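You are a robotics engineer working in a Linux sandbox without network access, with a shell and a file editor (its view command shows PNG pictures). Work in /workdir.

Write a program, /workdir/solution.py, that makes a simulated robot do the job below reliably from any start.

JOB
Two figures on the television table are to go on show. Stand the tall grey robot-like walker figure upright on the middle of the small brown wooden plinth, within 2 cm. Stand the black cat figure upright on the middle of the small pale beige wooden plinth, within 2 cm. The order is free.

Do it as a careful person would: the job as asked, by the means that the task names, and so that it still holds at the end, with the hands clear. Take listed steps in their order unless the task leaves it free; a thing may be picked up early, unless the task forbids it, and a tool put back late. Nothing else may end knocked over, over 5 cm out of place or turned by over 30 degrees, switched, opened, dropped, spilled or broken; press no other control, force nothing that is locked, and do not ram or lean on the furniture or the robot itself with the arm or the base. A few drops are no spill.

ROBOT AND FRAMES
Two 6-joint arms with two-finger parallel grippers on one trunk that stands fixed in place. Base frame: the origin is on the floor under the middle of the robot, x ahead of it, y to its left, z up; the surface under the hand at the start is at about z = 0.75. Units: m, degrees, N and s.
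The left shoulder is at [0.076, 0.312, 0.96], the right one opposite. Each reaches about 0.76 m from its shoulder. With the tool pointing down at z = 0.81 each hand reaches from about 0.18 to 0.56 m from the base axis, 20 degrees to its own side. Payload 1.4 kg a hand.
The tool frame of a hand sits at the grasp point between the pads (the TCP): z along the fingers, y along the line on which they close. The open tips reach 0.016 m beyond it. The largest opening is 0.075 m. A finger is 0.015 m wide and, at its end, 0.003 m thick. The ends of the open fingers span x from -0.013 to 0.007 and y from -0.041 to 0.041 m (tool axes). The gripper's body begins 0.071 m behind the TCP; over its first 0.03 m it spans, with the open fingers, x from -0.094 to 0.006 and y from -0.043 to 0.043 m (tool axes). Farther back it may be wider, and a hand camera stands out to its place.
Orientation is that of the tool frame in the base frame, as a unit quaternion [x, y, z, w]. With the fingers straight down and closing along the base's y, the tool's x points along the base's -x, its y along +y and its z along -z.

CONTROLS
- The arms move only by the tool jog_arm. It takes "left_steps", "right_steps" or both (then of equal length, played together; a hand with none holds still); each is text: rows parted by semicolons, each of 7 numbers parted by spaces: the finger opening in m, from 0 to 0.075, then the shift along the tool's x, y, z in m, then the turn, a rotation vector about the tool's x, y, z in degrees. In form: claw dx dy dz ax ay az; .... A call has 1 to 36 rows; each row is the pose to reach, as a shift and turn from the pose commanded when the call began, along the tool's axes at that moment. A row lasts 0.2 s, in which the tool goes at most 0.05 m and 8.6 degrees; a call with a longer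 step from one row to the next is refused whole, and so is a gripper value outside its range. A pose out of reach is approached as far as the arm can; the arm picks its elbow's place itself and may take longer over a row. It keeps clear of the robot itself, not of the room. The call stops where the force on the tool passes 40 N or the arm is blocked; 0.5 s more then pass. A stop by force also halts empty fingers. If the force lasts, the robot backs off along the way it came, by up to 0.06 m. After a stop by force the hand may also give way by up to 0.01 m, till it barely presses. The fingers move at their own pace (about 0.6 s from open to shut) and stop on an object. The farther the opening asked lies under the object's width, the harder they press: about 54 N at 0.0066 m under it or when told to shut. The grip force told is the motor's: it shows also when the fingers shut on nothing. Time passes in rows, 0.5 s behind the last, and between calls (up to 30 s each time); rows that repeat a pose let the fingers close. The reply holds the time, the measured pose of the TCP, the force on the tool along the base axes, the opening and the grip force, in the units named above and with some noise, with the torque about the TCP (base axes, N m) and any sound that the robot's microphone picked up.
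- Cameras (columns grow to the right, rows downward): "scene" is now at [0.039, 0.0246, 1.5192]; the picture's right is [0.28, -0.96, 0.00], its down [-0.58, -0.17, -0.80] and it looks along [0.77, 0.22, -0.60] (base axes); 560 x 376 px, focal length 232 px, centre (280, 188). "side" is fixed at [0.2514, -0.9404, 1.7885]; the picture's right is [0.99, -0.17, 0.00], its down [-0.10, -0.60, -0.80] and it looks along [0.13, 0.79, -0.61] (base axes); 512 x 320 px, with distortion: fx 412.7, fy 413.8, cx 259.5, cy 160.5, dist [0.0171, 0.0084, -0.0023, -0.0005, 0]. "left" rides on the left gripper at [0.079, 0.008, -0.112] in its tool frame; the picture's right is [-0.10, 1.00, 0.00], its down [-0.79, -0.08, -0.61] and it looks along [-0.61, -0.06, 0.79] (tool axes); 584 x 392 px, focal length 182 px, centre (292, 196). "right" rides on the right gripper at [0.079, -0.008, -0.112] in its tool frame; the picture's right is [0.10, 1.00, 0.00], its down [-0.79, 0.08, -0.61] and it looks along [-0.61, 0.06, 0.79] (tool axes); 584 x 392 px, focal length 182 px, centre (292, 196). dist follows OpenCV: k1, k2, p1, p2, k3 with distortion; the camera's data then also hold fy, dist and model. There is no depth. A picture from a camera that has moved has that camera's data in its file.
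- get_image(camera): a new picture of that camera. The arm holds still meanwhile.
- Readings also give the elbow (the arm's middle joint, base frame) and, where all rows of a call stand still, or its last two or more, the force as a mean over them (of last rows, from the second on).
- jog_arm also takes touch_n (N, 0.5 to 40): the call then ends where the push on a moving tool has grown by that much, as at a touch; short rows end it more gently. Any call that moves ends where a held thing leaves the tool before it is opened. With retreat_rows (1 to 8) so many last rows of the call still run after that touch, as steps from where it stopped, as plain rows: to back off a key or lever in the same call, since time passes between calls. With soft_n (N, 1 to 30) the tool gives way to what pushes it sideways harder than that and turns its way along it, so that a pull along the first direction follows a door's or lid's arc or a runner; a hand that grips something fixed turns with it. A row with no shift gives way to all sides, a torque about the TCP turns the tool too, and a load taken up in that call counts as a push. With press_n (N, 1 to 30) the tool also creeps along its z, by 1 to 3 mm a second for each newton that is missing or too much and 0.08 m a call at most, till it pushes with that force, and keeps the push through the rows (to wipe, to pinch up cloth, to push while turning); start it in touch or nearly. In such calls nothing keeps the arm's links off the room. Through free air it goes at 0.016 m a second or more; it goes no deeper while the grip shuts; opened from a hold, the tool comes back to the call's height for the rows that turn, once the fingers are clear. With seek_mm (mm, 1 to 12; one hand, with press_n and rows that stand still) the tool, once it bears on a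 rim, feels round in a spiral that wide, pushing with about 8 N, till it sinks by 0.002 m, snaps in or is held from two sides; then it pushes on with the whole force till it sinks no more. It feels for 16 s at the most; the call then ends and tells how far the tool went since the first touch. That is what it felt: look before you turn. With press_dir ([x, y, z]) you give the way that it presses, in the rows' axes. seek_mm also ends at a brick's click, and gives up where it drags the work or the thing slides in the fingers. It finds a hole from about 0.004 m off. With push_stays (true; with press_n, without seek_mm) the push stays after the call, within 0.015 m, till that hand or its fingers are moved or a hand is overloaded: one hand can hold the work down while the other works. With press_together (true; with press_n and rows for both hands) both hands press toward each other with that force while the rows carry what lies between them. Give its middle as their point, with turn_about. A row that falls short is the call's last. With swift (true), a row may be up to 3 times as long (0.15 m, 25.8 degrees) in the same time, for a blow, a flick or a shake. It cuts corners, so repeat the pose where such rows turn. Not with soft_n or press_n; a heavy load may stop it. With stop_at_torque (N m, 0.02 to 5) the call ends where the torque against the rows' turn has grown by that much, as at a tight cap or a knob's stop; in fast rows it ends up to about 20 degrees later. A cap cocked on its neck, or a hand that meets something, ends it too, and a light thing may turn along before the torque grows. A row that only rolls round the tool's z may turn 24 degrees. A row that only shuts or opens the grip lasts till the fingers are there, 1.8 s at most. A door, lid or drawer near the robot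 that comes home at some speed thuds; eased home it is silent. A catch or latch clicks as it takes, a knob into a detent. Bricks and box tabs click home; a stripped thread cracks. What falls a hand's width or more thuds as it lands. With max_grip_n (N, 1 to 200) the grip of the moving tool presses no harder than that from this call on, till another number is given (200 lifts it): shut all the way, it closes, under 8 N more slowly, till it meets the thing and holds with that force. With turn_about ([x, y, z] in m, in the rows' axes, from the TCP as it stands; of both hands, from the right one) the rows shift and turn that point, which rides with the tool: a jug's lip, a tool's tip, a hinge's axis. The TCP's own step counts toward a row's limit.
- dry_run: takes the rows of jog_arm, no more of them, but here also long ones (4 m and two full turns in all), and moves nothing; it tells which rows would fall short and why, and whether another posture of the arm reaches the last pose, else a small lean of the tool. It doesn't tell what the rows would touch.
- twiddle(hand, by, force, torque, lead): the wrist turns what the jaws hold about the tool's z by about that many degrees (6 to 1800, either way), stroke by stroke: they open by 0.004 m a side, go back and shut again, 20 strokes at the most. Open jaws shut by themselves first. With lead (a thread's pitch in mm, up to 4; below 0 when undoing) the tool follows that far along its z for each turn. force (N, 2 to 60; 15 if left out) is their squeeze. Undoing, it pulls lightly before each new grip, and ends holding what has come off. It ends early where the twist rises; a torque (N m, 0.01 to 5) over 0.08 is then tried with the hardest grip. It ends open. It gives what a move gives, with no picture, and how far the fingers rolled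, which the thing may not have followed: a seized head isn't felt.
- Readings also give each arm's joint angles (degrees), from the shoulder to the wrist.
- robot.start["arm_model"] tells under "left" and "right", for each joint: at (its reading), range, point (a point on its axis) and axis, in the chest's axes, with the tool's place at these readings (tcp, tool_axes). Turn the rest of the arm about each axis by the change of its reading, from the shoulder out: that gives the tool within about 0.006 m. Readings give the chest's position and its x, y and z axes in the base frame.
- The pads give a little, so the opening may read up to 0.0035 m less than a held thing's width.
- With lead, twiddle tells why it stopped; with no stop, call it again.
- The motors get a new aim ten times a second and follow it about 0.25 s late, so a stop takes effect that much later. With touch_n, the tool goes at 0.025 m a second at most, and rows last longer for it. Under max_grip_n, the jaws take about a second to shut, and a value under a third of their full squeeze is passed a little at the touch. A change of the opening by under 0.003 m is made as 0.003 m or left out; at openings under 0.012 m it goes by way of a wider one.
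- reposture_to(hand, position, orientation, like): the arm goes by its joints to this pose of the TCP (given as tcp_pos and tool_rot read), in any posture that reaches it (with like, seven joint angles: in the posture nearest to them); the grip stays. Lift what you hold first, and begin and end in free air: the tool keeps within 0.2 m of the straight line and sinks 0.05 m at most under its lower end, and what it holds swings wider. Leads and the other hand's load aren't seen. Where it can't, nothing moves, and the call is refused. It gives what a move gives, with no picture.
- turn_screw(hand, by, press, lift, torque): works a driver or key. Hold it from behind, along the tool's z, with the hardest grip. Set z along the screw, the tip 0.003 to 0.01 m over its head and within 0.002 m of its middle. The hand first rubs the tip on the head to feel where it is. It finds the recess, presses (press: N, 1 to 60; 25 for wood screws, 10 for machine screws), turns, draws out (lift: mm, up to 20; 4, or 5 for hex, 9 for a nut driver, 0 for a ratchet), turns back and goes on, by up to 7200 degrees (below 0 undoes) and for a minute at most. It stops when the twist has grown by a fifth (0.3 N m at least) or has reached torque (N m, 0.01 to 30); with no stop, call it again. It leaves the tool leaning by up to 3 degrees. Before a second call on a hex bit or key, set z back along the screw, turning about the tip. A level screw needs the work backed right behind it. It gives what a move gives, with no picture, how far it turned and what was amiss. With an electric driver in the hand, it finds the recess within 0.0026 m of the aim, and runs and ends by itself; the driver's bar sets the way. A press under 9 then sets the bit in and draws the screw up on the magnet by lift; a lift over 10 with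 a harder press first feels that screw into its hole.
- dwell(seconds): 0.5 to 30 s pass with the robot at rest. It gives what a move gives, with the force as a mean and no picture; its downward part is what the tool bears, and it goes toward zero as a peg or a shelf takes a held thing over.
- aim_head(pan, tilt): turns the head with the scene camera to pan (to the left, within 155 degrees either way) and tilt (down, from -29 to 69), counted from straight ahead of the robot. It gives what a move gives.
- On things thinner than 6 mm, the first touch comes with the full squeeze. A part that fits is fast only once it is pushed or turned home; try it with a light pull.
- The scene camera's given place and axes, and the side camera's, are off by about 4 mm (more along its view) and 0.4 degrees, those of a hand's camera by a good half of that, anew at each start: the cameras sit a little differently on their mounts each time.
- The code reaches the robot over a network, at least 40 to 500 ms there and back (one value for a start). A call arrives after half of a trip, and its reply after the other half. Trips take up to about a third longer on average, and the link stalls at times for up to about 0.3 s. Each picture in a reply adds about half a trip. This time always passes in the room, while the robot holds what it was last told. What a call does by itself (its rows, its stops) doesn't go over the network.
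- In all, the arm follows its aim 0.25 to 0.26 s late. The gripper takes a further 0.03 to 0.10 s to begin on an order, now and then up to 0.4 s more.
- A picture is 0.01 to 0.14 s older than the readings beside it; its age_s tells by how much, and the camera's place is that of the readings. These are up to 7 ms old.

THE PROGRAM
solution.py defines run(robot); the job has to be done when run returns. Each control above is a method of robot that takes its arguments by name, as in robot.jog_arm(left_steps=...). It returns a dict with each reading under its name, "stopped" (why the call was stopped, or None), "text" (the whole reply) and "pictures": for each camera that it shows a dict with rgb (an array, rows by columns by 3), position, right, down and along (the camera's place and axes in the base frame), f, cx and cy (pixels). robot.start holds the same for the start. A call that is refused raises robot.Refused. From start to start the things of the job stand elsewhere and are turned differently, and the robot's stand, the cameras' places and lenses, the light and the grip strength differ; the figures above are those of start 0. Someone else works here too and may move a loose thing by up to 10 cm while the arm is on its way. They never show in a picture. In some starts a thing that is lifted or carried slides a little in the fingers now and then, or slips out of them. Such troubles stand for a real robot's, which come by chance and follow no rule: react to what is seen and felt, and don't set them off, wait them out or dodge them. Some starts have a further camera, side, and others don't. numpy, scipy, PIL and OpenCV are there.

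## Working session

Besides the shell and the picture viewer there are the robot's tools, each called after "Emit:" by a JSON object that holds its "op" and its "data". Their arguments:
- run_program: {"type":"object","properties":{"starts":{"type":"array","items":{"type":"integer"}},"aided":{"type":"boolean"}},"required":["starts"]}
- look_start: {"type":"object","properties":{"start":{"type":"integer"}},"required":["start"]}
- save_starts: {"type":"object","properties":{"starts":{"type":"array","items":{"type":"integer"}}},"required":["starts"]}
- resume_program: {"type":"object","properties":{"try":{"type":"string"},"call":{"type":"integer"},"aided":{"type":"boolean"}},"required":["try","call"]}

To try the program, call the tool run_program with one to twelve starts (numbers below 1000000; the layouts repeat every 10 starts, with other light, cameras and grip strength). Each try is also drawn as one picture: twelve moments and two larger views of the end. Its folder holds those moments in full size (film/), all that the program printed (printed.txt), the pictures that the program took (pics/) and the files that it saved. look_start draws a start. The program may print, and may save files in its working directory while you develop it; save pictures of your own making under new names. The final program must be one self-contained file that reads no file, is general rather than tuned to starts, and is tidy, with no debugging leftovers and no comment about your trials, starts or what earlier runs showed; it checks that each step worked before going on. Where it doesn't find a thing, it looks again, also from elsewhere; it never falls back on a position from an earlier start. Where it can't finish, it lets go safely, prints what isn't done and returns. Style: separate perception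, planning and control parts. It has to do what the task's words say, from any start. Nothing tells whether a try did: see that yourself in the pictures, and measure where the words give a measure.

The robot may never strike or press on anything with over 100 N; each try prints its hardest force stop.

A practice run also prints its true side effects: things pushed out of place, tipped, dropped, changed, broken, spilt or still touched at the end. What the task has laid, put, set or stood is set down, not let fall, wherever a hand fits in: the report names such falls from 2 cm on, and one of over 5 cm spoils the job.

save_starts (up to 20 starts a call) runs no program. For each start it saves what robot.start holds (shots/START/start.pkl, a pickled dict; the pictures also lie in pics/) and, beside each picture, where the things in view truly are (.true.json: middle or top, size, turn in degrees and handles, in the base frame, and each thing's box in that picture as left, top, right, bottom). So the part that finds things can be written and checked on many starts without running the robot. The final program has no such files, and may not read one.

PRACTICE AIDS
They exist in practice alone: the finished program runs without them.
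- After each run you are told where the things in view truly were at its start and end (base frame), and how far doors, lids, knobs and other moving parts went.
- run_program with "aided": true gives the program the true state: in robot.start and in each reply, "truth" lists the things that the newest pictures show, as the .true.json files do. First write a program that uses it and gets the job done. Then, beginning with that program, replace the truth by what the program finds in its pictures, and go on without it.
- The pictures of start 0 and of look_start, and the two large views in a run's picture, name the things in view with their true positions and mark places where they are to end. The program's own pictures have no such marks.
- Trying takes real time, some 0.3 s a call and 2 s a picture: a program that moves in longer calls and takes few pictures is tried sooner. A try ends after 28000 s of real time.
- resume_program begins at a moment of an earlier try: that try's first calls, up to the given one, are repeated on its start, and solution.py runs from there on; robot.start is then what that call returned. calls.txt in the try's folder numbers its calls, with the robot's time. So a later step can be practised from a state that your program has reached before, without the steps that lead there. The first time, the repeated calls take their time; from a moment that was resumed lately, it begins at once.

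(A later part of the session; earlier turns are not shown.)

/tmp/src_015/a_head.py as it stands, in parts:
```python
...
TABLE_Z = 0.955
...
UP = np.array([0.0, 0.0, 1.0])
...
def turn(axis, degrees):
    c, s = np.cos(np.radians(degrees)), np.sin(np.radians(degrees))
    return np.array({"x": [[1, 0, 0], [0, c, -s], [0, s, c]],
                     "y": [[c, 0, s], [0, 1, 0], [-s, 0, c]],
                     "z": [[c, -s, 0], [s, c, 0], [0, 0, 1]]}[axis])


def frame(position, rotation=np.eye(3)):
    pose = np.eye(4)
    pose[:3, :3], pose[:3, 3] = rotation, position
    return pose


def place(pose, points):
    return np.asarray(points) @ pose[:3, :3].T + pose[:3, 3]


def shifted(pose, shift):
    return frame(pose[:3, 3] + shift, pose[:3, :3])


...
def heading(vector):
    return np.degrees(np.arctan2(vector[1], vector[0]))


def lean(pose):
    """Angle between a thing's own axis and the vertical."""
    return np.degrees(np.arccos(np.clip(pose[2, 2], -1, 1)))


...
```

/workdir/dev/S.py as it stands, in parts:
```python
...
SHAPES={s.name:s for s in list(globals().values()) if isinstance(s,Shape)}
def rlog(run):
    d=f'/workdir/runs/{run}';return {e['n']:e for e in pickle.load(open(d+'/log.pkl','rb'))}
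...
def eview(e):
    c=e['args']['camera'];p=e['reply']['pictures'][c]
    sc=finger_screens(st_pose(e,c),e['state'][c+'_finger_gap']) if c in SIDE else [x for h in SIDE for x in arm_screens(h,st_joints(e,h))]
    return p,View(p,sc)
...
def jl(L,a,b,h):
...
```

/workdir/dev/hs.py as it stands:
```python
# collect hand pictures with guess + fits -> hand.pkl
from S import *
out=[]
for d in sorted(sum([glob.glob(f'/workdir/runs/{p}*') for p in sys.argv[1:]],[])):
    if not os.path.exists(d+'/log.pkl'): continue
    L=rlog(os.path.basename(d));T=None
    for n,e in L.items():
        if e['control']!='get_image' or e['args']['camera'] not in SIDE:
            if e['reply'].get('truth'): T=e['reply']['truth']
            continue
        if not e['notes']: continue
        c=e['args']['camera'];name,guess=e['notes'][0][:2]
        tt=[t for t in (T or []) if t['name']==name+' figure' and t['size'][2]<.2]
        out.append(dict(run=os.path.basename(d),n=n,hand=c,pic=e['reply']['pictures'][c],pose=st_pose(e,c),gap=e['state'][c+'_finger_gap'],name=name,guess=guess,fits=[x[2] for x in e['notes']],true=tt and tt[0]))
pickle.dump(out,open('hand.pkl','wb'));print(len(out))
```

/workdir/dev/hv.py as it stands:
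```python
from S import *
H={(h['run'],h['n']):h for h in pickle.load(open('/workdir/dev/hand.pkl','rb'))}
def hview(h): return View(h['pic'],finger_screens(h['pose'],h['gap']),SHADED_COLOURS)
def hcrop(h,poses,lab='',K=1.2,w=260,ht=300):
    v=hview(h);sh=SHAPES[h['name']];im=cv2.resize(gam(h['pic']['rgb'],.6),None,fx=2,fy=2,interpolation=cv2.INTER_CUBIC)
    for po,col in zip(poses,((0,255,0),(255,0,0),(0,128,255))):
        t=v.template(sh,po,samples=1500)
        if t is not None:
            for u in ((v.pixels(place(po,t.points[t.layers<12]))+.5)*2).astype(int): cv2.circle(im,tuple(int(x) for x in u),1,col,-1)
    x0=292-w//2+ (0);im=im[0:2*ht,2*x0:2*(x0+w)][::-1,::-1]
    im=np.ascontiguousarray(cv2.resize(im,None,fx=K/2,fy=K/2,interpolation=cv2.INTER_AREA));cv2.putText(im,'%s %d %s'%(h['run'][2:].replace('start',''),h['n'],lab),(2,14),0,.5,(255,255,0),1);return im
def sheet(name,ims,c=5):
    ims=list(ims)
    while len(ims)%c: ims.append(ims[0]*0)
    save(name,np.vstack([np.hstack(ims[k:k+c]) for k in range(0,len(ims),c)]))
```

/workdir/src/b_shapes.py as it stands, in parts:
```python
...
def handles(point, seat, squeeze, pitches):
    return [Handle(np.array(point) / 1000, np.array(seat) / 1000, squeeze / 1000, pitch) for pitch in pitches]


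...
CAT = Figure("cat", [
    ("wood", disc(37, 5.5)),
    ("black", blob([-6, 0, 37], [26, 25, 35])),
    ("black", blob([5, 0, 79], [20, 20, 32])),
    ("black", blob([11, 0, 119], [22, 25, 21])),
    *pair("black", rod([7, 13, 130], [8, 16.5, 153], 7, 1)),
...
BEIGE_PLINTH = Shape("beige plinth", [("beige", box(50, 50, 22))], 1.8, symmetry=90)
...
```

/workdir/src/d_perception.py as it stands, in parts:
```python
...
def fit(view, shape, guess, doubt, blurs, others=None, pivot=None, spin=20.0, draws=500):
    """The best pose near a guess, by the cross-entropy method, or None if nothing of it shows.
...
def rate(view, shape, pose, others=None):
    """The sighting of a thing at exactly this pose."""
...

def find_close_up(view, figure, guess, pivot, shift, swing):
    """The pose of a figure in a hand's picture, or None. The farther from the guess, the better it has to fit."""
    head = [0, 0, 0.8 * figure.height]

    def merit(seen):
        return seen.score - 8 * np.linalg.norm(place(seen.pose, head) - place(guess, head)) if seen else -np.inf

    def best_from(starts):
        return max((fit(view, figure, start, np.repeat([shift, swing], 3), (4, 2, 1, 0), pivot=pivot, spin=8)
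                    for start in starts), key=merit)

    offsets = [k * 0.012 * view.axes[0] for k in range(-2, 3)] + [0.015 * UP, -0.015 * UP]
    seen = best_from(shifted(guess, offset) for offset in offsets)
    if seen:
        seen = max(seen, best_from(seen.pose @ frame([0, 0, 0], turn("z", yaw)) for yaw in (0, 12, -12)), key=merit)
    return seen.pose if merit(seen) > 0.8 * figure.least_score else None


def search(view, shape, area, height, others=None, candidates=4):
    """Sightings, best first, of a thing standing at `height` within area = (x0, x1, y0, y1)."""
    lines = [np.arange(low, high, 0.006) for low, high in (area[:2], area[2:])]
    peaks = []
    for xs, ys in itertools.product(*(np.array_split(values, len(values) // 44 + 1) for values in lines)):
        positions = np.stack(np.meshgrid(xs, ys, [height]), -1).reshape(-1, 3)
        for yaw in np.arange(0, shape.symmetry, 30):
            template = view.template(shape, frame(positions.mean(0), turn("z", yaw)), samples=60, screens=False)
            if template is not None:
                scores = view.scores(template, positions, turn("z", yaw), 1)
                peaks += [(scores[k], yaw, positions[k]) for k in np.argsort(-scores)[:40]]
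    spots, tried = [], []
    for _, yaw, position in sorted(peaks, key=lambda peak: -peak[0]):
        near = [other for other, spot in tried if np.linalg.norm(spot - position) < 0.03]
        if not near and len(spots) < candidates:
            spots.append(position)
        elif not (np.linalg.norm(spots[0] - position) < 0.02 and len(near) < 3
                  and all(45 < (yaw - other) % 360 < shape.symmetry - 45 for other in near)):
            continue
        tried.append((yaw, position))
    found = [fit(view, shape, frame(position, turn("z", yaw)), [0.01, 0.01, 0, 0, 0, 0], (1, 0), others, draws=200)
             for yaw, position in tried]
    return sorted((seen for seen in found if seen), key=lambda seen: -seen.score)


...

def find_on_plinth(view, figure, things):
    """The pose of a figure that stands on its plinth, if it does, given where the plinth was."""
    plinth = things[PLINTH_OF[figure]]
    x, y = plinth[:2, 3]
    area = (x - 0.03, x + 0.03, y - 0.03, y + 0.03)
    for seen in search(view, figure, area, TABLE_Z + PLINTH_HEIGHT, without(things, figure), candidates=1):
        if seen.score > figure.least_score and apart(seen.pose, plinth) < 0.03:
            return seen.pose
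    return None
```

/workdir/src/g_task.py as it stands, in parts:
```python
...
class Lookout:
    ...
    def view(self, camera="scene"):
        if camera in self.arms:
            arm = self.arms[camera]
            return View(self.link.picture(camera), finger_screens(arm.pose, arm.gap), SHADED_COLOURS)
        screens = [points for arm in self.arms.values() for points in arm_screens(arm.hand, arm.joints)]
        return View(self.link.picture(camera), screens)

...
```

View /workdir/v/a.png

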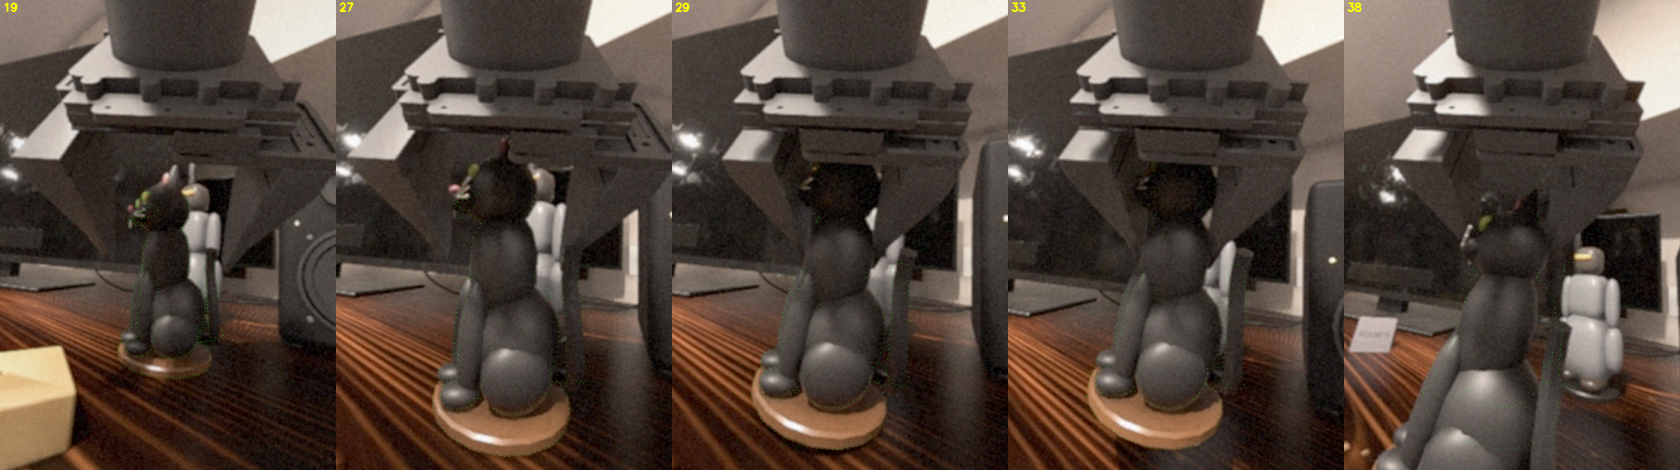

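```bash
cd /workdir
python3 - <<'E'
p='src/d_perception.py';s=open(p).read()
a=s.index('def find_close_up');b=s.index('def search(view')
s=s[:a]+'''def find_close_up(view, figure, guesses, pivot, shift, swing):
    """The pose of a figure in a hand's picture, or None. It has to fit the better the farther it is from
    the guesses, of which the first is the likeliest."""
    head = [0, 0, 0.8 * figure.height]

    def merit(seen):
        if seen is None:
            return -np.inf
        return seen.score - min(8 * np.linalg.norm(place(seen.pose, head) - place(guess, head)) + 0.08 * (k > 0)
                                for k, guess in enumerate(guesses))

    def best_from(starts):
        return max((fit(view, figure, start, np.repeat([shift, swing], 3), (4, 2, 1, 0), pivot=pivot, spin=8)
                    for start in starts), key=merit)

    offsets = [k * 0.012 * view.axes[0] for k in range(-2, 3)] + [0.015 * UP, -0.015 * UP]
    seen = best_from([shifted(guesses[0], offset) for offset in offsets] + guesses[1:])
    if seen:
        seen = max(seen, best_from(seen.pose @ frame([0, 0, 0], turn("z", yaw)) for yaw in (0, 12, -12)), key=merit)
    return seen.pose if merit(seen) > 0.8 * figure.least_score else None


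def slid_poses(pose, tool):
    """A held figure's pose, and those that it may have after sliding down between the fingers."""
    swings = [tool @ frame([0, 0, 0], turn(axis, angle)) @ np.linalg.inv(tool)
              for axis, angle in (("y", 0), ("y", 14), ("y", -14), ("z", 12), ("z", -12))]
    return [pose] + [swing @ shifted(pose, -drop * UP) for drop in (0.02, 0.038) for swing in swings]


'''+s[b:]
s=s.replace('''def find_on_plinth(view''','''def find_leaning(view, figure, plinth, others):
    """The pose of a figure that leans with its foot on the edge of this plinth, if it does."""
    x, y = plinth[:2, 3]
    area, half = (x - 0.12, x + 0.12, y - 0.12, y + 0.12), np.array([0, 0, figure.height / 2])
    upright = search(view, figure, area, TABLE_Z, others, candidates=1)
    if not upright:
        return None
    middle = place(upright[0].pose, half) + 0.008 * UP
    away = turn("z", heading(middle - plinth[:3, 3]))
    rotations = [away @ turn("y", 22) @ turn("z", yaw) for yaw in range(0, 360, 40)]
    found = [fit(view, figure, frame(middle - rotation @ half, rotation), [0.01, 0.01, 0.001, 6, 6, 0], (2, 1, 0),
                 others, pivot=middle, draws=300) for rotation in rotations]
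    seen = max((seen for seen in found if seen), key=lambda seen: seen.score, default=None)
    if seen and seen.score > max(figure.least_score, upright[0].score) + 0.15 and lean(seen.pose) > 12:
        return seen.pose
    return None


def find_on_plinth(view''')
open(p,'w').write(s)
E
cd dev; python3 hs.py 015 016 017; cat > t1.py <<'E'
from hv import *
L=rlog('017_start22');ims=[]
for n in (9,56,58,60,75,94):
    p,v=eview(L[n]);pl=frame([.470,.008,TABLE_Z],turn('z',67));t0=time.time()
    r=find_leaning(v,CAT,pl,{BEIGE_PLINTH:pl})
    print(n,None if r is None else (rate(v,CAT,r,{BEIGE_PLINTH:pl}).score,place(r,[0,-.0025,.077]).round(3),lean(r),heading(r[:3,2]),heading(r[:3,0])),time.time()-t0)
    if n==56:
        last=r
print([t for t in L[56]['reply']['truth'] if 'cat' in t['name']])
for k in (('017_start22',38),('017_start46',141),('017_start46',145),('016_start28',26)):
    h=H[k];v=hview(h);p=find_close_up(v,CAT,slid_poses(h['guess'],h['pose']),h['pose'][:3,3],.003,2)
    print(k,p is not None and (rate(v,CAT,p).score,(place(p,[0,0,.12])-place(h['guess'],[0,0,.12])).round(3),lean(p)))
    ims.append(hcrop(h,[p if p is not None else h['guess']],ht=380,K=1))
for n in (67,86):
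    h=H['017_start22',n];v=hview(h);p=find_close_up(v,CAT,[last],h['pose'][:3,3],.01,4)
    print(n,p is not None and (rate(v,CAT,p).score,(place(p,[0,0,.12])-place(last,[0,0,.12])).round(3),lean(p)))
    ims.append(hcrop(h,[p if p is not None else last],ht=380,K=1))
sheet('a',ims,6)
E
python3 t1.py
```

```text
819
9 None 0.6597380638122559
56 (1.3697700500488281, array([ 0.553, -0.005,  1.039]), np.float64(18.768442883797295), np.float64(-16.391383437856888), np.float64(127.14187134273449)) 0.6648874282836914
58 (1.3501763343811035, array([ 0.556, -0.003,  1.04 ]), np.float64(19.354449026572627), np.float64(-17.78083078565466), np.float64(124.61798577400008)) 0.7030560970306396
60 (1.4080116748809814, array([ 0.554, -0.006,  1.039]), np.float64(20.213959173475445), np.float64(-14.660614530338568), np.float64(132.0268633664262)) 0.6503174304962158
75 (1.372270107269287, array([ 0.553, -0.007,  1.039]), np.float64(19.543240367239935), np.float64(-19.87660212985949), np.float64(119.32669605802896)) 0.6942644119262695
94 (1.3774821758270264, array([ 0.553, -0.005,  1.039]), np.float64(19.572954606135827), np.float64(-15.868777992994785), np.float64(127.27166084611967)) 0.6996610164642334
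[{'name': 'cat figure', 'centre': [0.548, -0.005, 1.04], 'size': [0.079, 0.074, 0.154], 'yaw': -138.0, 'tilt': 19, 'foot_top_z': [0.95, 1.13]}]
('017_start22', 38) (1.2880122661590576, array([-0.006, -0.005, -0.041]), np.float64(16.012513886087394))
('017_start46', 141) (1.461984395980835, array([-0.002, -0.001, -0.036]), np.float64(12.248900987865577))
('017_start46', 145) (1.672018051147461, array([ 0.004, -0.   , -0.002]), np.float64(12.840095504723223))
('016_start28', 26) (1.8097792863845825, array([ 0.005,  0.002, -0.023]), np.float64(8.009990719445415))
67 (1.2643014192581177, array([ 0.005, -0.002, -0.004]), np.float64(23.536242530721957))
86 (1.3216464519500732, array([-0.012,  0.001,  0.021]), np.float64(14.542969128033091))
```

View /workdir/v/a.png

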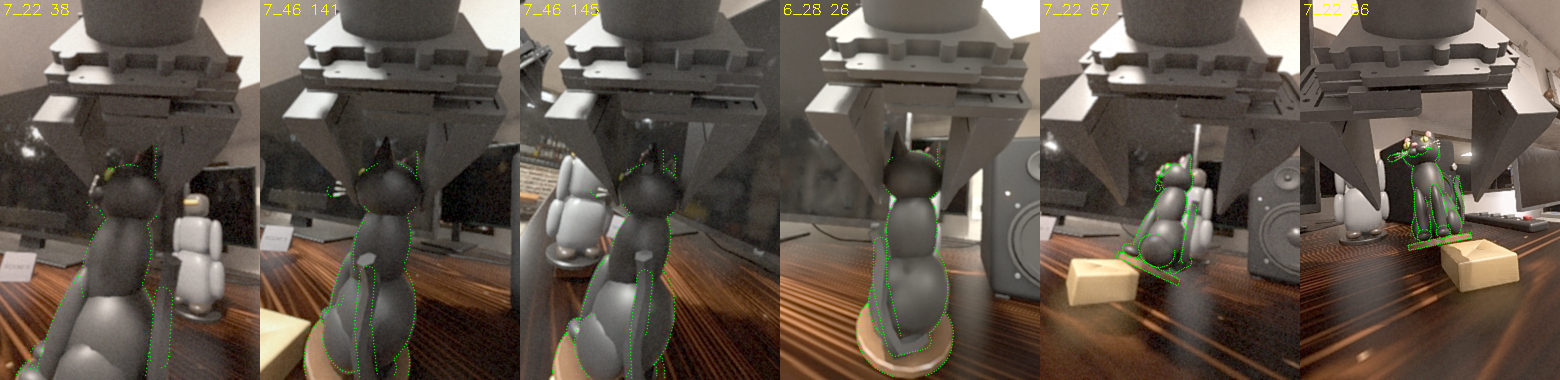

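```bash
cd /workdir/dev; cat > t1.py <<'E'
from hv import *
np.set_printoptions(precision=2,suppress=True)
L=rlog('017_start46')
for n in (130,132,135,138,141,145,150,157):
    h=H['017_start46',n];f=h['fits'][-1][0];t=[t for t in L[n+1]['reply'].get('truth',[]) if 'cat' in t['name']]
    print(n,'axis base',f[:3,2],'axis tool',h['pose'][:3,:3].T@f[:3,2],'tool y',h['pose'][:3,1],'z',h['pose'][:3,2],t and (t[0]['centre'],t[0]['tilt']))
jl(L,137,144,'right')
E
python3 t1.py
```

```text
130 axis base [0.09 0.03 1.  ] axis tool [-0.87  0.   -0.49] tool y [-0.4   0.92  0.01] z [ 0.75  0.33 -0.57] ([0.561, -0.082, 1.033], 1)
132 axis base [0.11 0.   0.99] axis tool [-0.88 -0.04 -0.48] tool y [-0.4   0.92  0.01] z [ 0.75  0.33 -0.57] ([0.561, -0.082, 1.033], 1)
135 axis base [0.12 0.02 0.99] axis tool [-0.88 -0.02 -0.48] tool y [-0.4   0.92  0.01] z [ 0.75  0.33 -0.58] ([0.546, -0.088, 1.05], 2)
138 axis base [0.11 0.03 0.99] axis tool [-0.87 -0.02 -0.48] tool y [-0.56  0.83  0.01] z [ 0.68  0.46 -0.58] ([0.523, -0.062, 1.063], 1)
141 axis base [ 0.09 -0.17  0.98] axis tool [-0.78 -0.18 -0.6 ] tool y [-0.69  0.73  0.01] z [ 0.6   0.57 -0.56] ([0.506, -0.029, 1.038], 10)
145 axis base [0.19 0.11 0.97] axis tool [-0.81 -0.23 -0.54] tool y [-0.9   0.43 -0.11] z [ 0.37  0.61 -0.7 ] ([0.449, 0.032, 1.068], 10)
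150 axis base [0.2  0.11 0.97] axis tool [-0.81 -0.23 -0.53] tool y [-0.9   0.43 -0.11] z [ 0.38  0.61 -0.69] ([0.45, 0.031, 1.061], 10)
157 axis base [0.17 0.09 0.98] axis tool [-0.8  -0.23 -0.55] tool y [-0.9   0.43 -0.12] z [ 0.39  0.62 -0.68] ([0.454, 0.034, 1.057], 8)
137 t 150.7 4 cmd [-25.8  26.3   9.9] at [ 534.   -57.5 1055.6] [20.3 78.3 26.9] F [4.0, 1.3, -2.9] gap 0.0455 [('cat', [0.523, -0.062, 1.063], 1)] 
140 t 153.4 4 cmd [-22.   24.3  14. ] at [ 511.6  -34.3 1065.8] [18.7 78.4 28.4] F [-1.6, -0.9, -4.2] gap 0.0476 [('cat', [0.503, -0.033, 1.042], 14)] 
143 t 156.3 5 cmd [-27.2  35.2   7.9] at [ 479.9   -1.1 1085. ] [21.3 67.7 41.2] F [-9.6, -4.6, -8.0] gap 0.0468 [('cat', [0.475, 0.001, 1.056], 7)] 
144 t 157.8 5 cmd [-27.   34.5  12. ] at [ 453.    32.7 1099. ] [29.7 48.2 58.3] F [-10.8, -8.1, -10.9] gap 0.0465 [('cat', [0.449, 0.032, 1.068], 10)] 
```

```bash
cd /workdir/dev; cat > t1.py <<'E'
from hv import *
prev=None;out={}
for k,h in H.items():
    if not k[0].startswith('017') or not h['fits'][-1]: continue
    sh=SHAPES[h['name']];g=np.linalg.inv(h['pose'])@h['fits'][-1][0]
    if h['gap']>.07: prev=None;pre=g;continue
    pt=sh.handles[0].point
    def d(a,b): return '%.0f/%.0f'%(np.degrees(np.arccos(min(1,a[:3,2]@b[:3,2]))),1000*np.linalg.norm(place(a,pt)-place(b,pt)))
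    if prev is None: prev=g;key=(k[0][9:],h['name'],k[1]);out[key]=['grip '+d(pre,g)+' tilt%s |'%h['true']['tilt']];continue
    out[key].append(d(prev,g))
for k,v in out.items(): print(k,' '.join(v))
E
python3 t1.py
```

```text
('1', 'cat', 22) grip 1/2 tilt0 | 0/1 1/1 1/1 2/2 2/3
('1', 'walker', 73) grip 1/5 tilt1 | 0/1 1/1 1/5 2/6 1/6 2/6 1/4 1/6
('22', 'cat', 29) grip 7/2 tilt7 | 2/3
('22', 'walker', 173) grip 2/4 tilt1 | 1/1 2/2 2/2 1/0 2/1 1/1 2/1 1/1 1/1
('26', 'walker', 25) grip 2/6 tilt1 | 1/3 8/7 15/12 12/6 12/9 12/9 14/13 12/10
('26', 'walker', 88) grip 3/3 tilt1 | 2/1 0/0 0/1 2/1
('26', 'cat', 134) grip 2/6 tilt1 | 0/1 0/1 0/2 1/2 1/2 1/2
('28', 'cat', 21) grip 1/3 tilt1 | 3/20 4/21 4/21 3/21 5/20 4/21
('28', 'walker', 70) grip 1/1 tilt0 | 1/5 3/7 2/6 3/3 4/4 4/5 3/3 4/6
('31', 'cat', 26) grip 1/3 tilt0 | 1/0 0/2 1/1 0/1 1/2 1/2
('31', 'walker', 78) grip 2/1 tilt0 | 0/1 1/1 2/3 1/2 2/2 2/2 3/3 2/3 2/3
('36', 'walker', 24) grip 1/7 tilt0 | 1/1 5/3 2/3 1/2 1/1 2/4 3/5 2/4
('36', 'cat', 79) grip 1/2 tilt2 | 1/2 1/2 1/1 0/0 1/2
('37', 'cat', 21) grip 4/4 tilt4 | 1/2 2/1 1/1
('37', 'walker', 65) grip 1/5 tilt0 | 1/3 2/5 2/2 1/1 0/1 0/0 1/0 1/0 2/2
('46', 'walker', 22) grip 2/4 tilt0 | 1/2
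('46', 'walker', 54) grip 1/4 tilt0 | 0/1 2/3 2/5 1/4 1/3 1/3 2/4 0/3 3/7 2/11 3/10
('46', 'cat', 132) grip 2/6 tilt1 | 1/1 1/1 12/35 12/36 12/36 12/36 12/36 13/37
```

```bash
cd /workdir; sed -n '/#25 /,/#76 /p' runs/017_start26/trace.txt | grep -v "search \(loud\|tent\|bei\|cat\|bro\)\|fit scene \(bei\|cat\|bro\)\|hand walk" | cut -c1-140; sed -n '/#78 /,/#90 /p' runs/017_start31/trace.txt | grep "go (\|look\|stopped" | cut -c1-140
```

```text
#25 t37 Transfer.lift
#27 t41   go (1 calls) left at [695 14 1135] off [3 1 -14] 2.1deg J3 63 lag [-2 -27 -5 -39 -1 3] F [12 -5 -1]
#29 t41    fit scene walker score 1.83 shown 0.42 at [689 17 967] d [-6 -0 0] lean 2.4 err [-1 2 2] tilt 3
#29 t41   look (2 calls) head in hand [-5 9 -6] gap 38.1 foot [689 17 967] lean 2.0 err [-1 2 2] tilt 3
#29 t41 Transfer.carry
#30 t44   go (1 calls) left at [644 48 1151] off [-1 0 2] 0.2deg J3 87 lag [-2 -22 -4 -50 7 -1] F [10 -2 -1]
#32 t44    fit scene walker score 1.91 shown 0.40 at [645 55 978] d [20 -11 0] lean 12.1 err [3 7 -4] tilt 1
#32 t44   look (2 calls) head in hand [1 6 -6] gap 38.1 foot [645 55 978] lean 8.2 err [3 7 -4] tilt 1
#33 t47   go (1 calls) left at [581 87 1152] off [0 0 -1] 0.6deg J3 113 lag [1 -21 -5 -51 1 -4] F [9 -3 -3]
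#35 t47    fit scene walker score 1.79 shown 0.29 at [598 83 981] d [6 -3 0] lean 3.3 err [10 1 -4] tilt 9
#35 t47   look (2 calls) head in hand [3 5 4] gap 38.1 foot [598 83 981] lean 7.1 err [10 1 -4] tilt 9
#36 t51   go (1 calls) left at [521 131 1149] off [-2 -0 0] 0.9deg J3 130 lag [-0 -18 -5 -46 6 3] F [6 -2 -4]
#38 t51    fit scene walker score 1.22 shown 0.58 at [558 104 984] d [1 -4 0] lean 8.5 err [26 -14 -0] tilt 15
#38 t51   look (2 calls) head in hand [-1 4 -2] gap 38.1 foot [558 104 984] lean 3.5 err [26 -14 -0] tilt 15
#39 t54   go (1 calls) left at [491 150 1155] off [0 2 2] 0.9deg J3 138 lag [3 -18 -6 -36 4 -1] F [4 -0 -4]
#41 t54    fit scene walker score 1.29 shown 0.34 at [527 139 989] d [-0 -1 0] lean 7.0 err [25 -4 -2] tilt 13
#41 t54   look (2 calls) head in hand [-2 -1 -7] gap 38.1 foot [527 139 989] lean 4.1 err [25 -4 -2] tilt 13
#42 t57   go (1 calls) left at [464 176 1163] off [-1 -1 1] 0.4deg J3 143 lag [-2 -14 -6 -36 -1 7] F [7 -1 -3]
#44 t57    fit scene walker score 1.40 shown 0.45 at [491 157 996] d [-1 -0 0] lean 6.8 err [20 -8 -3] tilt 12
#44 t57   look (2 calls) head in hand [-1 0 -8] gap 37.9 foot [491 157 996] lean 0.4 err [20 -8 -3] tilt 12
#45 t61   go (1 calls) left at [396 225 1162] off [0 1 0] 0.3deg J3 156 lag [-1 -10 -5 -42 4 1] F [1 -1 -0]
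#47 t61    fit scene walker score 0.96 shown 0.49 at [425 205 989] d [16 2 0] lean 7.6 err [22 -8 -10] tilt 13
#47 t61   look (2 calls) head in hand [3 3 -13] gap 37.9 foot [425 205 989] lean 4.3 err [22 -8 -10] tilt 13
#47 t61 Transfer.set_down
#53 t68   lower (6 calls) [6 30] -> True at [396 226 1146]
#56 t69    fit scene walker score 1.19 shown 0.44 at [421 206 983] d [-18 -6 0] lean 7.3 err [18 -9 1] tilt 13
#56 t69   look (2 calls) head in hand [-2 -1 -9] gap 37.9 foot [421 206 983] lean 0.3 err [18 -9 1] tilt 13
#56 t69 Transfer.let_go
#57 t72   set_fingers (1 calls) gap 0.0750 at [397 226 1144]
#59 t75   go (2 calls) left at [318 234 1171] off [0 -1 -3] 0.3deg J3 159 lag [-2 -2 -6 5 -2 -1] F [2 1 -2]
#61 t77   go (2 calls) left at [289 238 1242] off [2 -0 -2] 0.2deg J3 142 lag [1 4 -7 5 3 -1] F [0 2 -5]
#63 t82   park (2 calls) left
#65 t83    search walker 1.85/0.92 [410 213] y94 1.77/0.89 [412 214] y-87 1.62/0.88 [411 214] y-38 err [1 3 0] tilt 0
#65 t83 PLAN walker left cost 0.0 pitch 12 az -14
#65 t83 Transfer.take
#69 t92   go (2 calls) left at [308 239 1145] off [-1 1 1] 0.1deg J3 129 lag [5 -0 6 -8 6 2] F [1 2 4]
#73 t96   go (2 calls) left at [353 226 1139] off [-1 1 1] 0.3deg J3 131 lag [-1 -2 -7 4 -2 0] F [0 -2 -4]
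#79 t103   go (4 calls) left at [406 215 1138] off [-0 0 -2] 0.5deg J3 122 lag [-0 -6 -3 1 0 0] F [1 -2 -1]
#85 t109   go (5 calls) left at [413 212 1137] off [1 -1 -4] 0.7deg J3 121 lag [1 1 -5 3 2 -2] F [-4 3 -6]
#87 t111   set_fingers (1 calls) gap 0.0370 at [414 212 1138]
#88 t111 Transfer.lift
#90 t115   go (1 calls) left at [397 216 1152] off [-2 0 -3] 0.3deg J3 118 lag [0 -11 -17 -31 1 -1] F [2 0 -5]
#92 t115    fit scene walker score 1.92 shown 0.37 at [395 219 992] d [2 2 0] lean 1.3 err [3 3 1] tilt 1
#92 t115   look (2 calls) head in hand [-4 5 -7] gap 37.0 foot [395 219 992] lean 0.3 err [3 3 1] tilt 1
#92 t115 Transfer.carry
#93 t118   go (1 calls) left at [424 201 1152] off [-1 0 -4] 0.8deg J3 114 lag [-2 -3 -20 -41 -5 3] F [-4 1 -6]
#95 t118    fit scene walker score 1.71 shown 0.38 at [419 205 991] d [-2 -0 0] lean 0.6 err [1 3 0] tilt 1
#95 t118   look (2 calls) head in hand [-3 5 -7] gap 37.0 foot [419 205 991] lean 0.7 err [1 3 0] tilt 1
#95 t118 Transfer.set_down
#98 t122   go (3 calls) left at [429 202 1149] off [-0 1 -0] 0.2deg J3 115 lag [1 -13 -9 -31 3 -1] F [1 -1 -4]
#100 t122    fit scene walker score 1.60 shown 0.41 at [425 205 989] d [2 -1 0] lean 1.1 err [2 3 1] tilt 1
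#100 t122   look (2 calls) head in hand [-3 5 -7] gap 37.0 foot [425 205 989] lean 0.7 err [2 3 1] tilt 1
#106 t130   lower (6 calls) [6 30] -> True at [430 202 1138]
#109 t131    fit scene walker score 1.71 shown 0.37 at [429 206 977] d [2 -0 0] lean 2.0 err [4 3 -0] tilt 1
#109 t131   look (2 calls) head in hand [-3 5 -7] gap 37.0 foot [429 206 977] lean 0.3 err [4 3 -0] tilt 1
#109 t131 Transfer.let_go
#110 t134   set_fingers (1 calls) gap 0.0748 at [430 203 1136]
#112 t137   go (2 calls) left at [352 222 1164] off [-1 -1 -2] 0.7deg J3 117 lag [2 -4 -4 3 5 2] F [-0 -0 -2]
#114 t140   go (2 calls) left at [323 230 1237] off [-0 0 1] 0.3deg J3 97 lag [1 -0 -2 2 -1 1] F [-1 -1 -0]
#116 t143   park (2 calls) left
#118 t144    search walker 1.73/0.94 [429 206] y-88 1.71/0.95 [427 205] y92 1.53/0.94 [427 206] y-43 err [4 4 0] tilt 0
#118 t144 PLAN cat right cost 0.1 pitch 32 az 23
#118 t144 Transfer.take
#122 t154   go (2 calls) right at [472 -117 1044] off [0 0 1] 0.5deg J3 108 lag [-1 6 1 -3 -1 -3] F [3 2 3]
#124 t154    hand cat score 1.52 d [0 -7 -27] lean 5.1 err [-5 -12 -26] tilt 0
#125 t158   go (1 calls) right at [518 -103 1014] off [-1 0 -1] 0.2deg J3 95 lag [-3 7 -10 7 -5 -3] F [-7 -3 -3]
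#127 t158    hand cat score 1.41 d [2 1 5] lean 3.6 err [-1 -9 -22] tilt 0
#128 t162   go (1 calls) right at [572 -80 1021] off [-0 -0 0] 0.3deg J3 78 lag [-3 7 -7 3 -5 3] F [-8 -2 -3]
#129 t162    hand cat score 1.74 d [1 2 4] lean 4.7 err [-2 -9 -17] tilt 0
#131 t166   go (2 calls) right at [572 -78 1024] off [0 0 -0] 0.2deg J3 77 lag [-0 7 -2 7 -0 -3] F [3 0 3]
#132 t166    hand cat score 1.67 d [-1 3 -0] lean 5.0 err [-3 -7 -18] tilt 0
#133 t169   set_fingers (1 calls) gap 0.0456 at [573 -78 1024]
#134 t169    hand cat score 1.62 d [4 -6 1] lean 5.7 err [-3 -6 -18] tilt 1
#134 t169 Transfer.lift
#137 t174   go (2 calls) right at [560 -85 1050] off [-1 -0 -1] 0.6deg J3 75 lag [0 -16 -11 -25 5 2] F [-2 -0 -5]
#138 t174    hand cat score 1.76 d [0 0 -0] lean 6.5 err [-4 -7 -17] tilt 2
#139 t174   look (2 calls) head in hand [-4 -4 -6] gap 45.5 foot [552 -89 980] lean 0.6 err [3 0 0] tilt 2
#139 t174 Transfer.carry
#140 t177   go (1 calls) right at [539 -60 1061] off [3 -1 4] 1.0deg J3 77 lag [2 -16 -1 -21 1 -3] F [9 5 1]
#141 t177    hand cat score 1.74 d [-1 1 -1] lean 4.6 err [-1 -7 -17] tilt 1
#142 t177   look (2 calls) head in hand [-3 -3 -7] gap 45.5 foot [533 -64 991] lean 0.8 err [4 -0 0] tilt 1
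#143 t181   go (1 calls) right at [512 -34 1063] off [-1 0 -1] 0.5deg J3 79 lag [3 -13 -8 -9 0 -1] F [-0 0 -2]
#144 t181    hand cat score 1.67 d [-1 2 -1] lean 5.4 err [-3 -8 -18] tilt 1
#145 t181   look (2 calls) head in hand [-3 -2 -6] gap 45.5 foot [504 -36 994] lean 0.2 err [2 1 1] tilt 1
#146 t184   go (1 calls) right at [457 27 1067] off [1 0 3] 0.4deg J3 81 lag [2 -13 -3 -18 3 2] F [0 -0 -3]
#147 t184    hand cat score 1.69 d [-2 -0 -0] lean 4.6 err [-0 -12 -17] tilt 1
#148 t184   look (2 calls) head in hand [-3 -3 -8] gap 45.5 foot [449 27 998] lean 0.3 err [2 2 1] tilt 1
#148 t184 Transfer.set_down
#150 t188   go (2 calls) right at [457 22 1058] off [0 -1 -0] 0.1deg J3 84 lag [-1 -15 -3 -25 -2 -5] F [2 2 -1]
#151 t188    hand cat score 1.61 d [-2 0 1] lean 5.0 err [0 -14 -16] tilt 1
#152 t188   look (2 calls) head in hand [-3 -2 -8] gap 45.5 foot [448 23 989] lean 0.3 err [2 1 1] tilt 1
#158 t196   lower (6 calls) [6 30] -> True at [459 22 1048]
#160 t197    hand cat score 1.48 d [-2 0 -0] lean 4.1 err [1 -13 -17] tilt 1
#161 t197   look (2 calls) head in hand [-3 -2 -8] gap 45.4 foot [450 24 977] lean 0.7 err [3 2 0] tilt 1
#161 t197 Transfer.let_go
#162 t200   set_fingers (1 calls) gap 0.0750 at [458 22 1047]
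#164 t203   go (2 calls) right at [396 -30 1078] off [-0 -1 1] 0.3deg J3 100 lag [3 -4 2 9 2 2] F [3 2 2]
#166 t205   go (2 calls) right at [349 -65 1107] off [-1 2 0] 0.3deg J3 103 lag [3 -3 3 6 5 8] F [3 1 2]
#168 t211   park (2 calls) right
#170 t212    search walker 1.73/0.94 [428 205] y91 1.71/0.94 [429 207] y-88 1.52/0.94 [427 206] y-43 err [3 3 0] tilt 0
#170 t212 PLAN None
#80 t92   ! stopped stopped in row 4 (left hand): the arm was blocked; the commanded pose is now the measured one
#83 t96   go (1 calls) left at [678 -53 1160] off [0 -1 -10] 1.1deg J3 50 lag [-1 -24 -19 -36 -1 1] F [-4 3 -6]
#85 t96   look (2 calls) head in hand [-2 -0 -2] gap 34.9 foot [689 -52 971] lean 1.1 err [11 -4 1] tilt 2
#86 t98   go (1 calls) left at [632 -25 1174] off [-0 2 5] 0.9deg J3 75 lag [0 -19 -16 -28 1 1] F [9 -6 -0]
#88 t98   look (2 calls) head in hand [-3 2 -5] gap 34.9 foot [648 -30 986] lean 0.8 err [14 -7 1] tilt 1
#89 t100   go (1 calls) left at [591 -1 1172] off [0 -2 2] 0.4deg J3 91 lag [-3 -20 -10 -30 -4 2] F [6 -5 -2]
```

```bash
cd /workdir/dev; cat > t1.py <<'E'
from hv import *
ims=[];g0=None
for n in (23,25,28,31,34,37):
    h=H.get(('017_start26',n))
    if not h: continue
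    if n==25: g0=np.linalg.inv(h['pose'])@h['fits'][-1][0]
    ims.append(hcrop(h,[h['fits'][-1][0]]+([h['pose']@g0] if g0 is not None else []),'%.2f'%h['fits'][-1][1],ht=390,K=1))
sheet('a',ims,6)
E
python3 t1.py; cat > ev4.py <<'E'
from hv import *
from multiprocessing import Pool
seqs={};cur=None
for k,h in H.items():
    if h['gap']>.07: cur=None;continue
    if cur is None or cur[0]!=k[0]: cur=k;seqs[cur]=[]
    seqs[cur].append(k)
def job(key):
    h=H[key];sh=SHAPES[h['name']];pt=sh.handles[0].point
    p=find_close_up(hview(h),sh,[h['fits'][-1][0]],h['pose'][:3,3],.003,1.5)
    if p is None: return key,[]
    g0=np.linalg.inv(h['pose'])@p;out=[]
    for k in seqs[key][1:]:
        h=H[k];v=hview(h);guess=h['pose']@g0
        s0=fit(v,sh,guess,[.0007]*3+[.4]*3,(0,),pivot=h['pose'][:3,3],spin=1)
        p=find_close_up(v,sh,slid_poses(guess,h['pose']),h['pose'][:3,3],.003,2)
        if p is None: out.append((k[1],s0.score,0,0,0));continue
        out.append((k[1],s0.score,rate(v,sh,p).score,1000*np.linalg.norm(place(p,pt)-place(guess,pt)),np.degrees(np.arccos(min(1,p[:3,2]@guess[:3,2]))),1000*(place(p,pt)-place(guess,pt))[2],1000*(h['gap']-H[key]['gap'])))
    return key,out
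if __name__=='__main__':
    R=Pool(2).map(job,[k for k in seqs if k[0][:3]!='015' or H[k]['name']=='walker'],1);pickle.dump(R,open('ev4.pkl','wb'))
    for key,out in R:
        s=' '.join('#%d %.2f%+.2f %.0fmm(z%.0f) %.0fdeg g%.1f|'%(o[0],o[1],o[2]-o[1],o[3],o[5],o[4],o[6]) for o in out if len(o)>5 and (o[3]>6 or o[4]>5))
        if s: print(key,H[key]['name'],s[:330])
    G=np.array([o[2]-o[1] for key,out in R for o in out if len(o)>5 and o[3]<=6 and o[4]<=5]);print(len(G),np.percentile(G,[50,90,99,100]))
E
time python3 ev4.py
```

```text
('015_start1', 112) walker #129 1.69+0.35 6mm(z1) 4deg g0.0|
('015_start10', 83) walker #93 1.97+0.25 6mm(z-1) 4deg g-0.1| #96 2.00+0.27 4mm(z-1) 6deg g-0.1| #99 2.02+0.28 5mm(z-1) 7deg g-0.1|
('015_start12', 54) walker #63 2.11+0.07 6mm(z-0) 7deg g0.0|
('015_start13', 166) walker #173 1.70+0.58 7mm(z-5) 3deg g-0.8| #176 2.00+0.35 7mm(z-4) 3deg g-0.8|
('015_start14', 26) walker #29 2.14+0.00 7mm(z-2) 6deg g0.0| #41 1.91+0.26 6mm(z-0) 5deg g0.0| #44 2.01+0.20 6mm(z-0) 5deg g0.0| #47 1.86+0.29 5mm(z0) 5deg g-0.3|
('015_start15', 72) walker #82 1.75+0.02 6mm(z2) 2deg g0.0| #85 1.73+0.20 10mm(z3) 4deg g0.0| #88 1.66+0.31 8mm(z2) 5deg g0.0| #91 1.67+0.28 7mm(z1) 4deg g0.0| #94 1.70+0.28 7mm(z2) 4deg g0.0| #102 1.81+0.16 7mm(z2) 5deg g0.0|
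('015_start16', 23) walker #43 1.88+0.01 5mm(z-3) 8deg g0.0|
('015_start17', 82) walker #98 1.65+0.16 7mm(z-2) 7deg g0.0| #101 1.53+0.26 7mm(z4) 3deg g0.0| #104 1.43+0.36 8mm(z3) 6deg g0.0| #112 1.45+0.40 8mm(z4) 6deg g0.0|
('016_start12', 25) cat #29 0.59+1.01 21mm(z-20) 5deg g0.4| #33 0.61+1.05 17mm(z-16) 3deg g0.4| #36 0.62+0.93 18mm(z-18) 1deg g0.4| #45 0.55+0.96 18mm(z-18) 1deg g0.4|
('016_start12', 148) walker #161 1.87+0.18 3mm(z-1) 6deg g-1.1| #164 1.77+0.28 6mm(z-0) 6deg g-1.1| #174 1.83+0.43 9mm(z-0) 9deg g-1.1|
('016_start13', 73) walker #89 1.96+0.16 7mm(z2) 4deg g0.0| #92 2.02+0.01 5mm(z1) 8deg g0.0| #95 1.94+0.04 6mm(z2) 5deg g0.0| #99 1.84+0.15 7mm(z3) 3deg g0.0|
('016_start22', 33) cat #37 1.24+0.16 8mm(z2) 5deg g0.0| #40 1.12+0.28 7mm(z4) 3deg g0.0| #43 1.01+0.37 7mm(z2) 5deg g0.0| #52 0.92+0.27 8mm(z5) 5deg g0.0|
('016_start22', 145) walker #160 1.71+0.48 6mm(z-5) 9deg g-0.4|
('016_start24', 26) walker #57 1.93+0.16 6mm(z-3) 7deg g0.0|
('016_start25', 64) walker #74 1.89+0.26 3mm(z-1) 5deg g0.0| #77 2.08+0.10 4mm(z-0) 5deg g0.0| #80 1.94+0.21 4mm(z0) 5deg g0.0| #86 1.85+0.18 5mm(z0) 5deg g0.0|
('016_start26', 253) walker #262 1.91+0.04 9mm(z-5) 3deg g0.0| #268 1.58+0.21 11mm(z-9) 4deg g0.0|
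('016_start28', 22) cat #26 0.85+0.99 25mm(z-23) 9deg g3.2| #29 0.76+1.12 26mm(z-24) 9deg g1.6| #32 0.76+1.08 26mm(z-24) 8deg g1.6| #35 0.77+0.99 26mm(z-25) 10deg g1.6| #38 0.80+0.86 24mm(z-23) 13deg g0.9| #46 0.80+0.87 25mm(z-25) 9deg g0.9|
('016_start28', 85) walker #94 1.75+0.12 8mm(z-0) 4deg g-0.7|
('017_start1', 73) walker #82 1.58+0.22 6mm(z3) 2deg g0.0|
('017_start22', 29) cat #38 0.37+0.93 41mm(z-40) 12deg g1.6|
('017_start26', 25) walker #31 1.32+0.14 8mm(z-6) 9deg g0.0| #34 1.33+0.33 11mm(z-5) 13deg g0.0| #37 1.49+0.14 3mm(z-0) 8deg g0.0| #40 1.45+0.10 4mm(z-3) 6deg g0.0| #43 1.37+0.19 6mm(z-6) 6deg g-0.2| #46 1.37+0.20 12mm(z-5) 2deg g-0.2| #55 1.31+0.19 5mm(z-3) 5deg g-0.2|
('017_start28', 21) cat #24 0.74+0.98 20mm(z-19) 5deg g1.3| #27 0.80+1.06 21mm(z-20) 4deg g1.3| #30 0.83+0.93 20mm(z-20) 4deg g1.3| #33 0.78+0.86 21mm(z-20) 3deg g1.1| #36 0.81+0.89 19mm(z-19) 5deg g1.1| #45 0.65+1.05 21mm(z-21) 8deg g1.1|
('017_start28', 70) walker #76 1.63+0.22 7mm(z-6) 3deg g0.0|
('017_start37', 65) walker #71 1.75+0.13 7mm(z-3) 3deg g0.0|
('017_start46', 54) walker #88 1.56+0.36 8mm(z-7) 3deg g-0.8| #97 1.61+0.33 11mm(z-10) 2deg g-0.8| #108 1.52+0.39 11mm(z-9) 3deg g-0.8|
('017_start46', 132) cat #141 0.25+1.16 34mm(z-34) 13deg g2.1| #145 0.26+1.26 37mm(z-37) 9deg g1.0| #150 0.31+1.20 37mm(z-37) 10deg g1.0| #157 0.38+1.08 41mm(z-41) 15deg g1.0| #163 0.18+1.25 38mm(z-38) 11deg g1.0| #172 0.32+1.23 36mm(z-36) 9deg g1.0|
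274 [0.0876 0.2133 0.3485 0.404 ]
real	4m33.740s
user	8m49.419s
sys	0m1.964s
```

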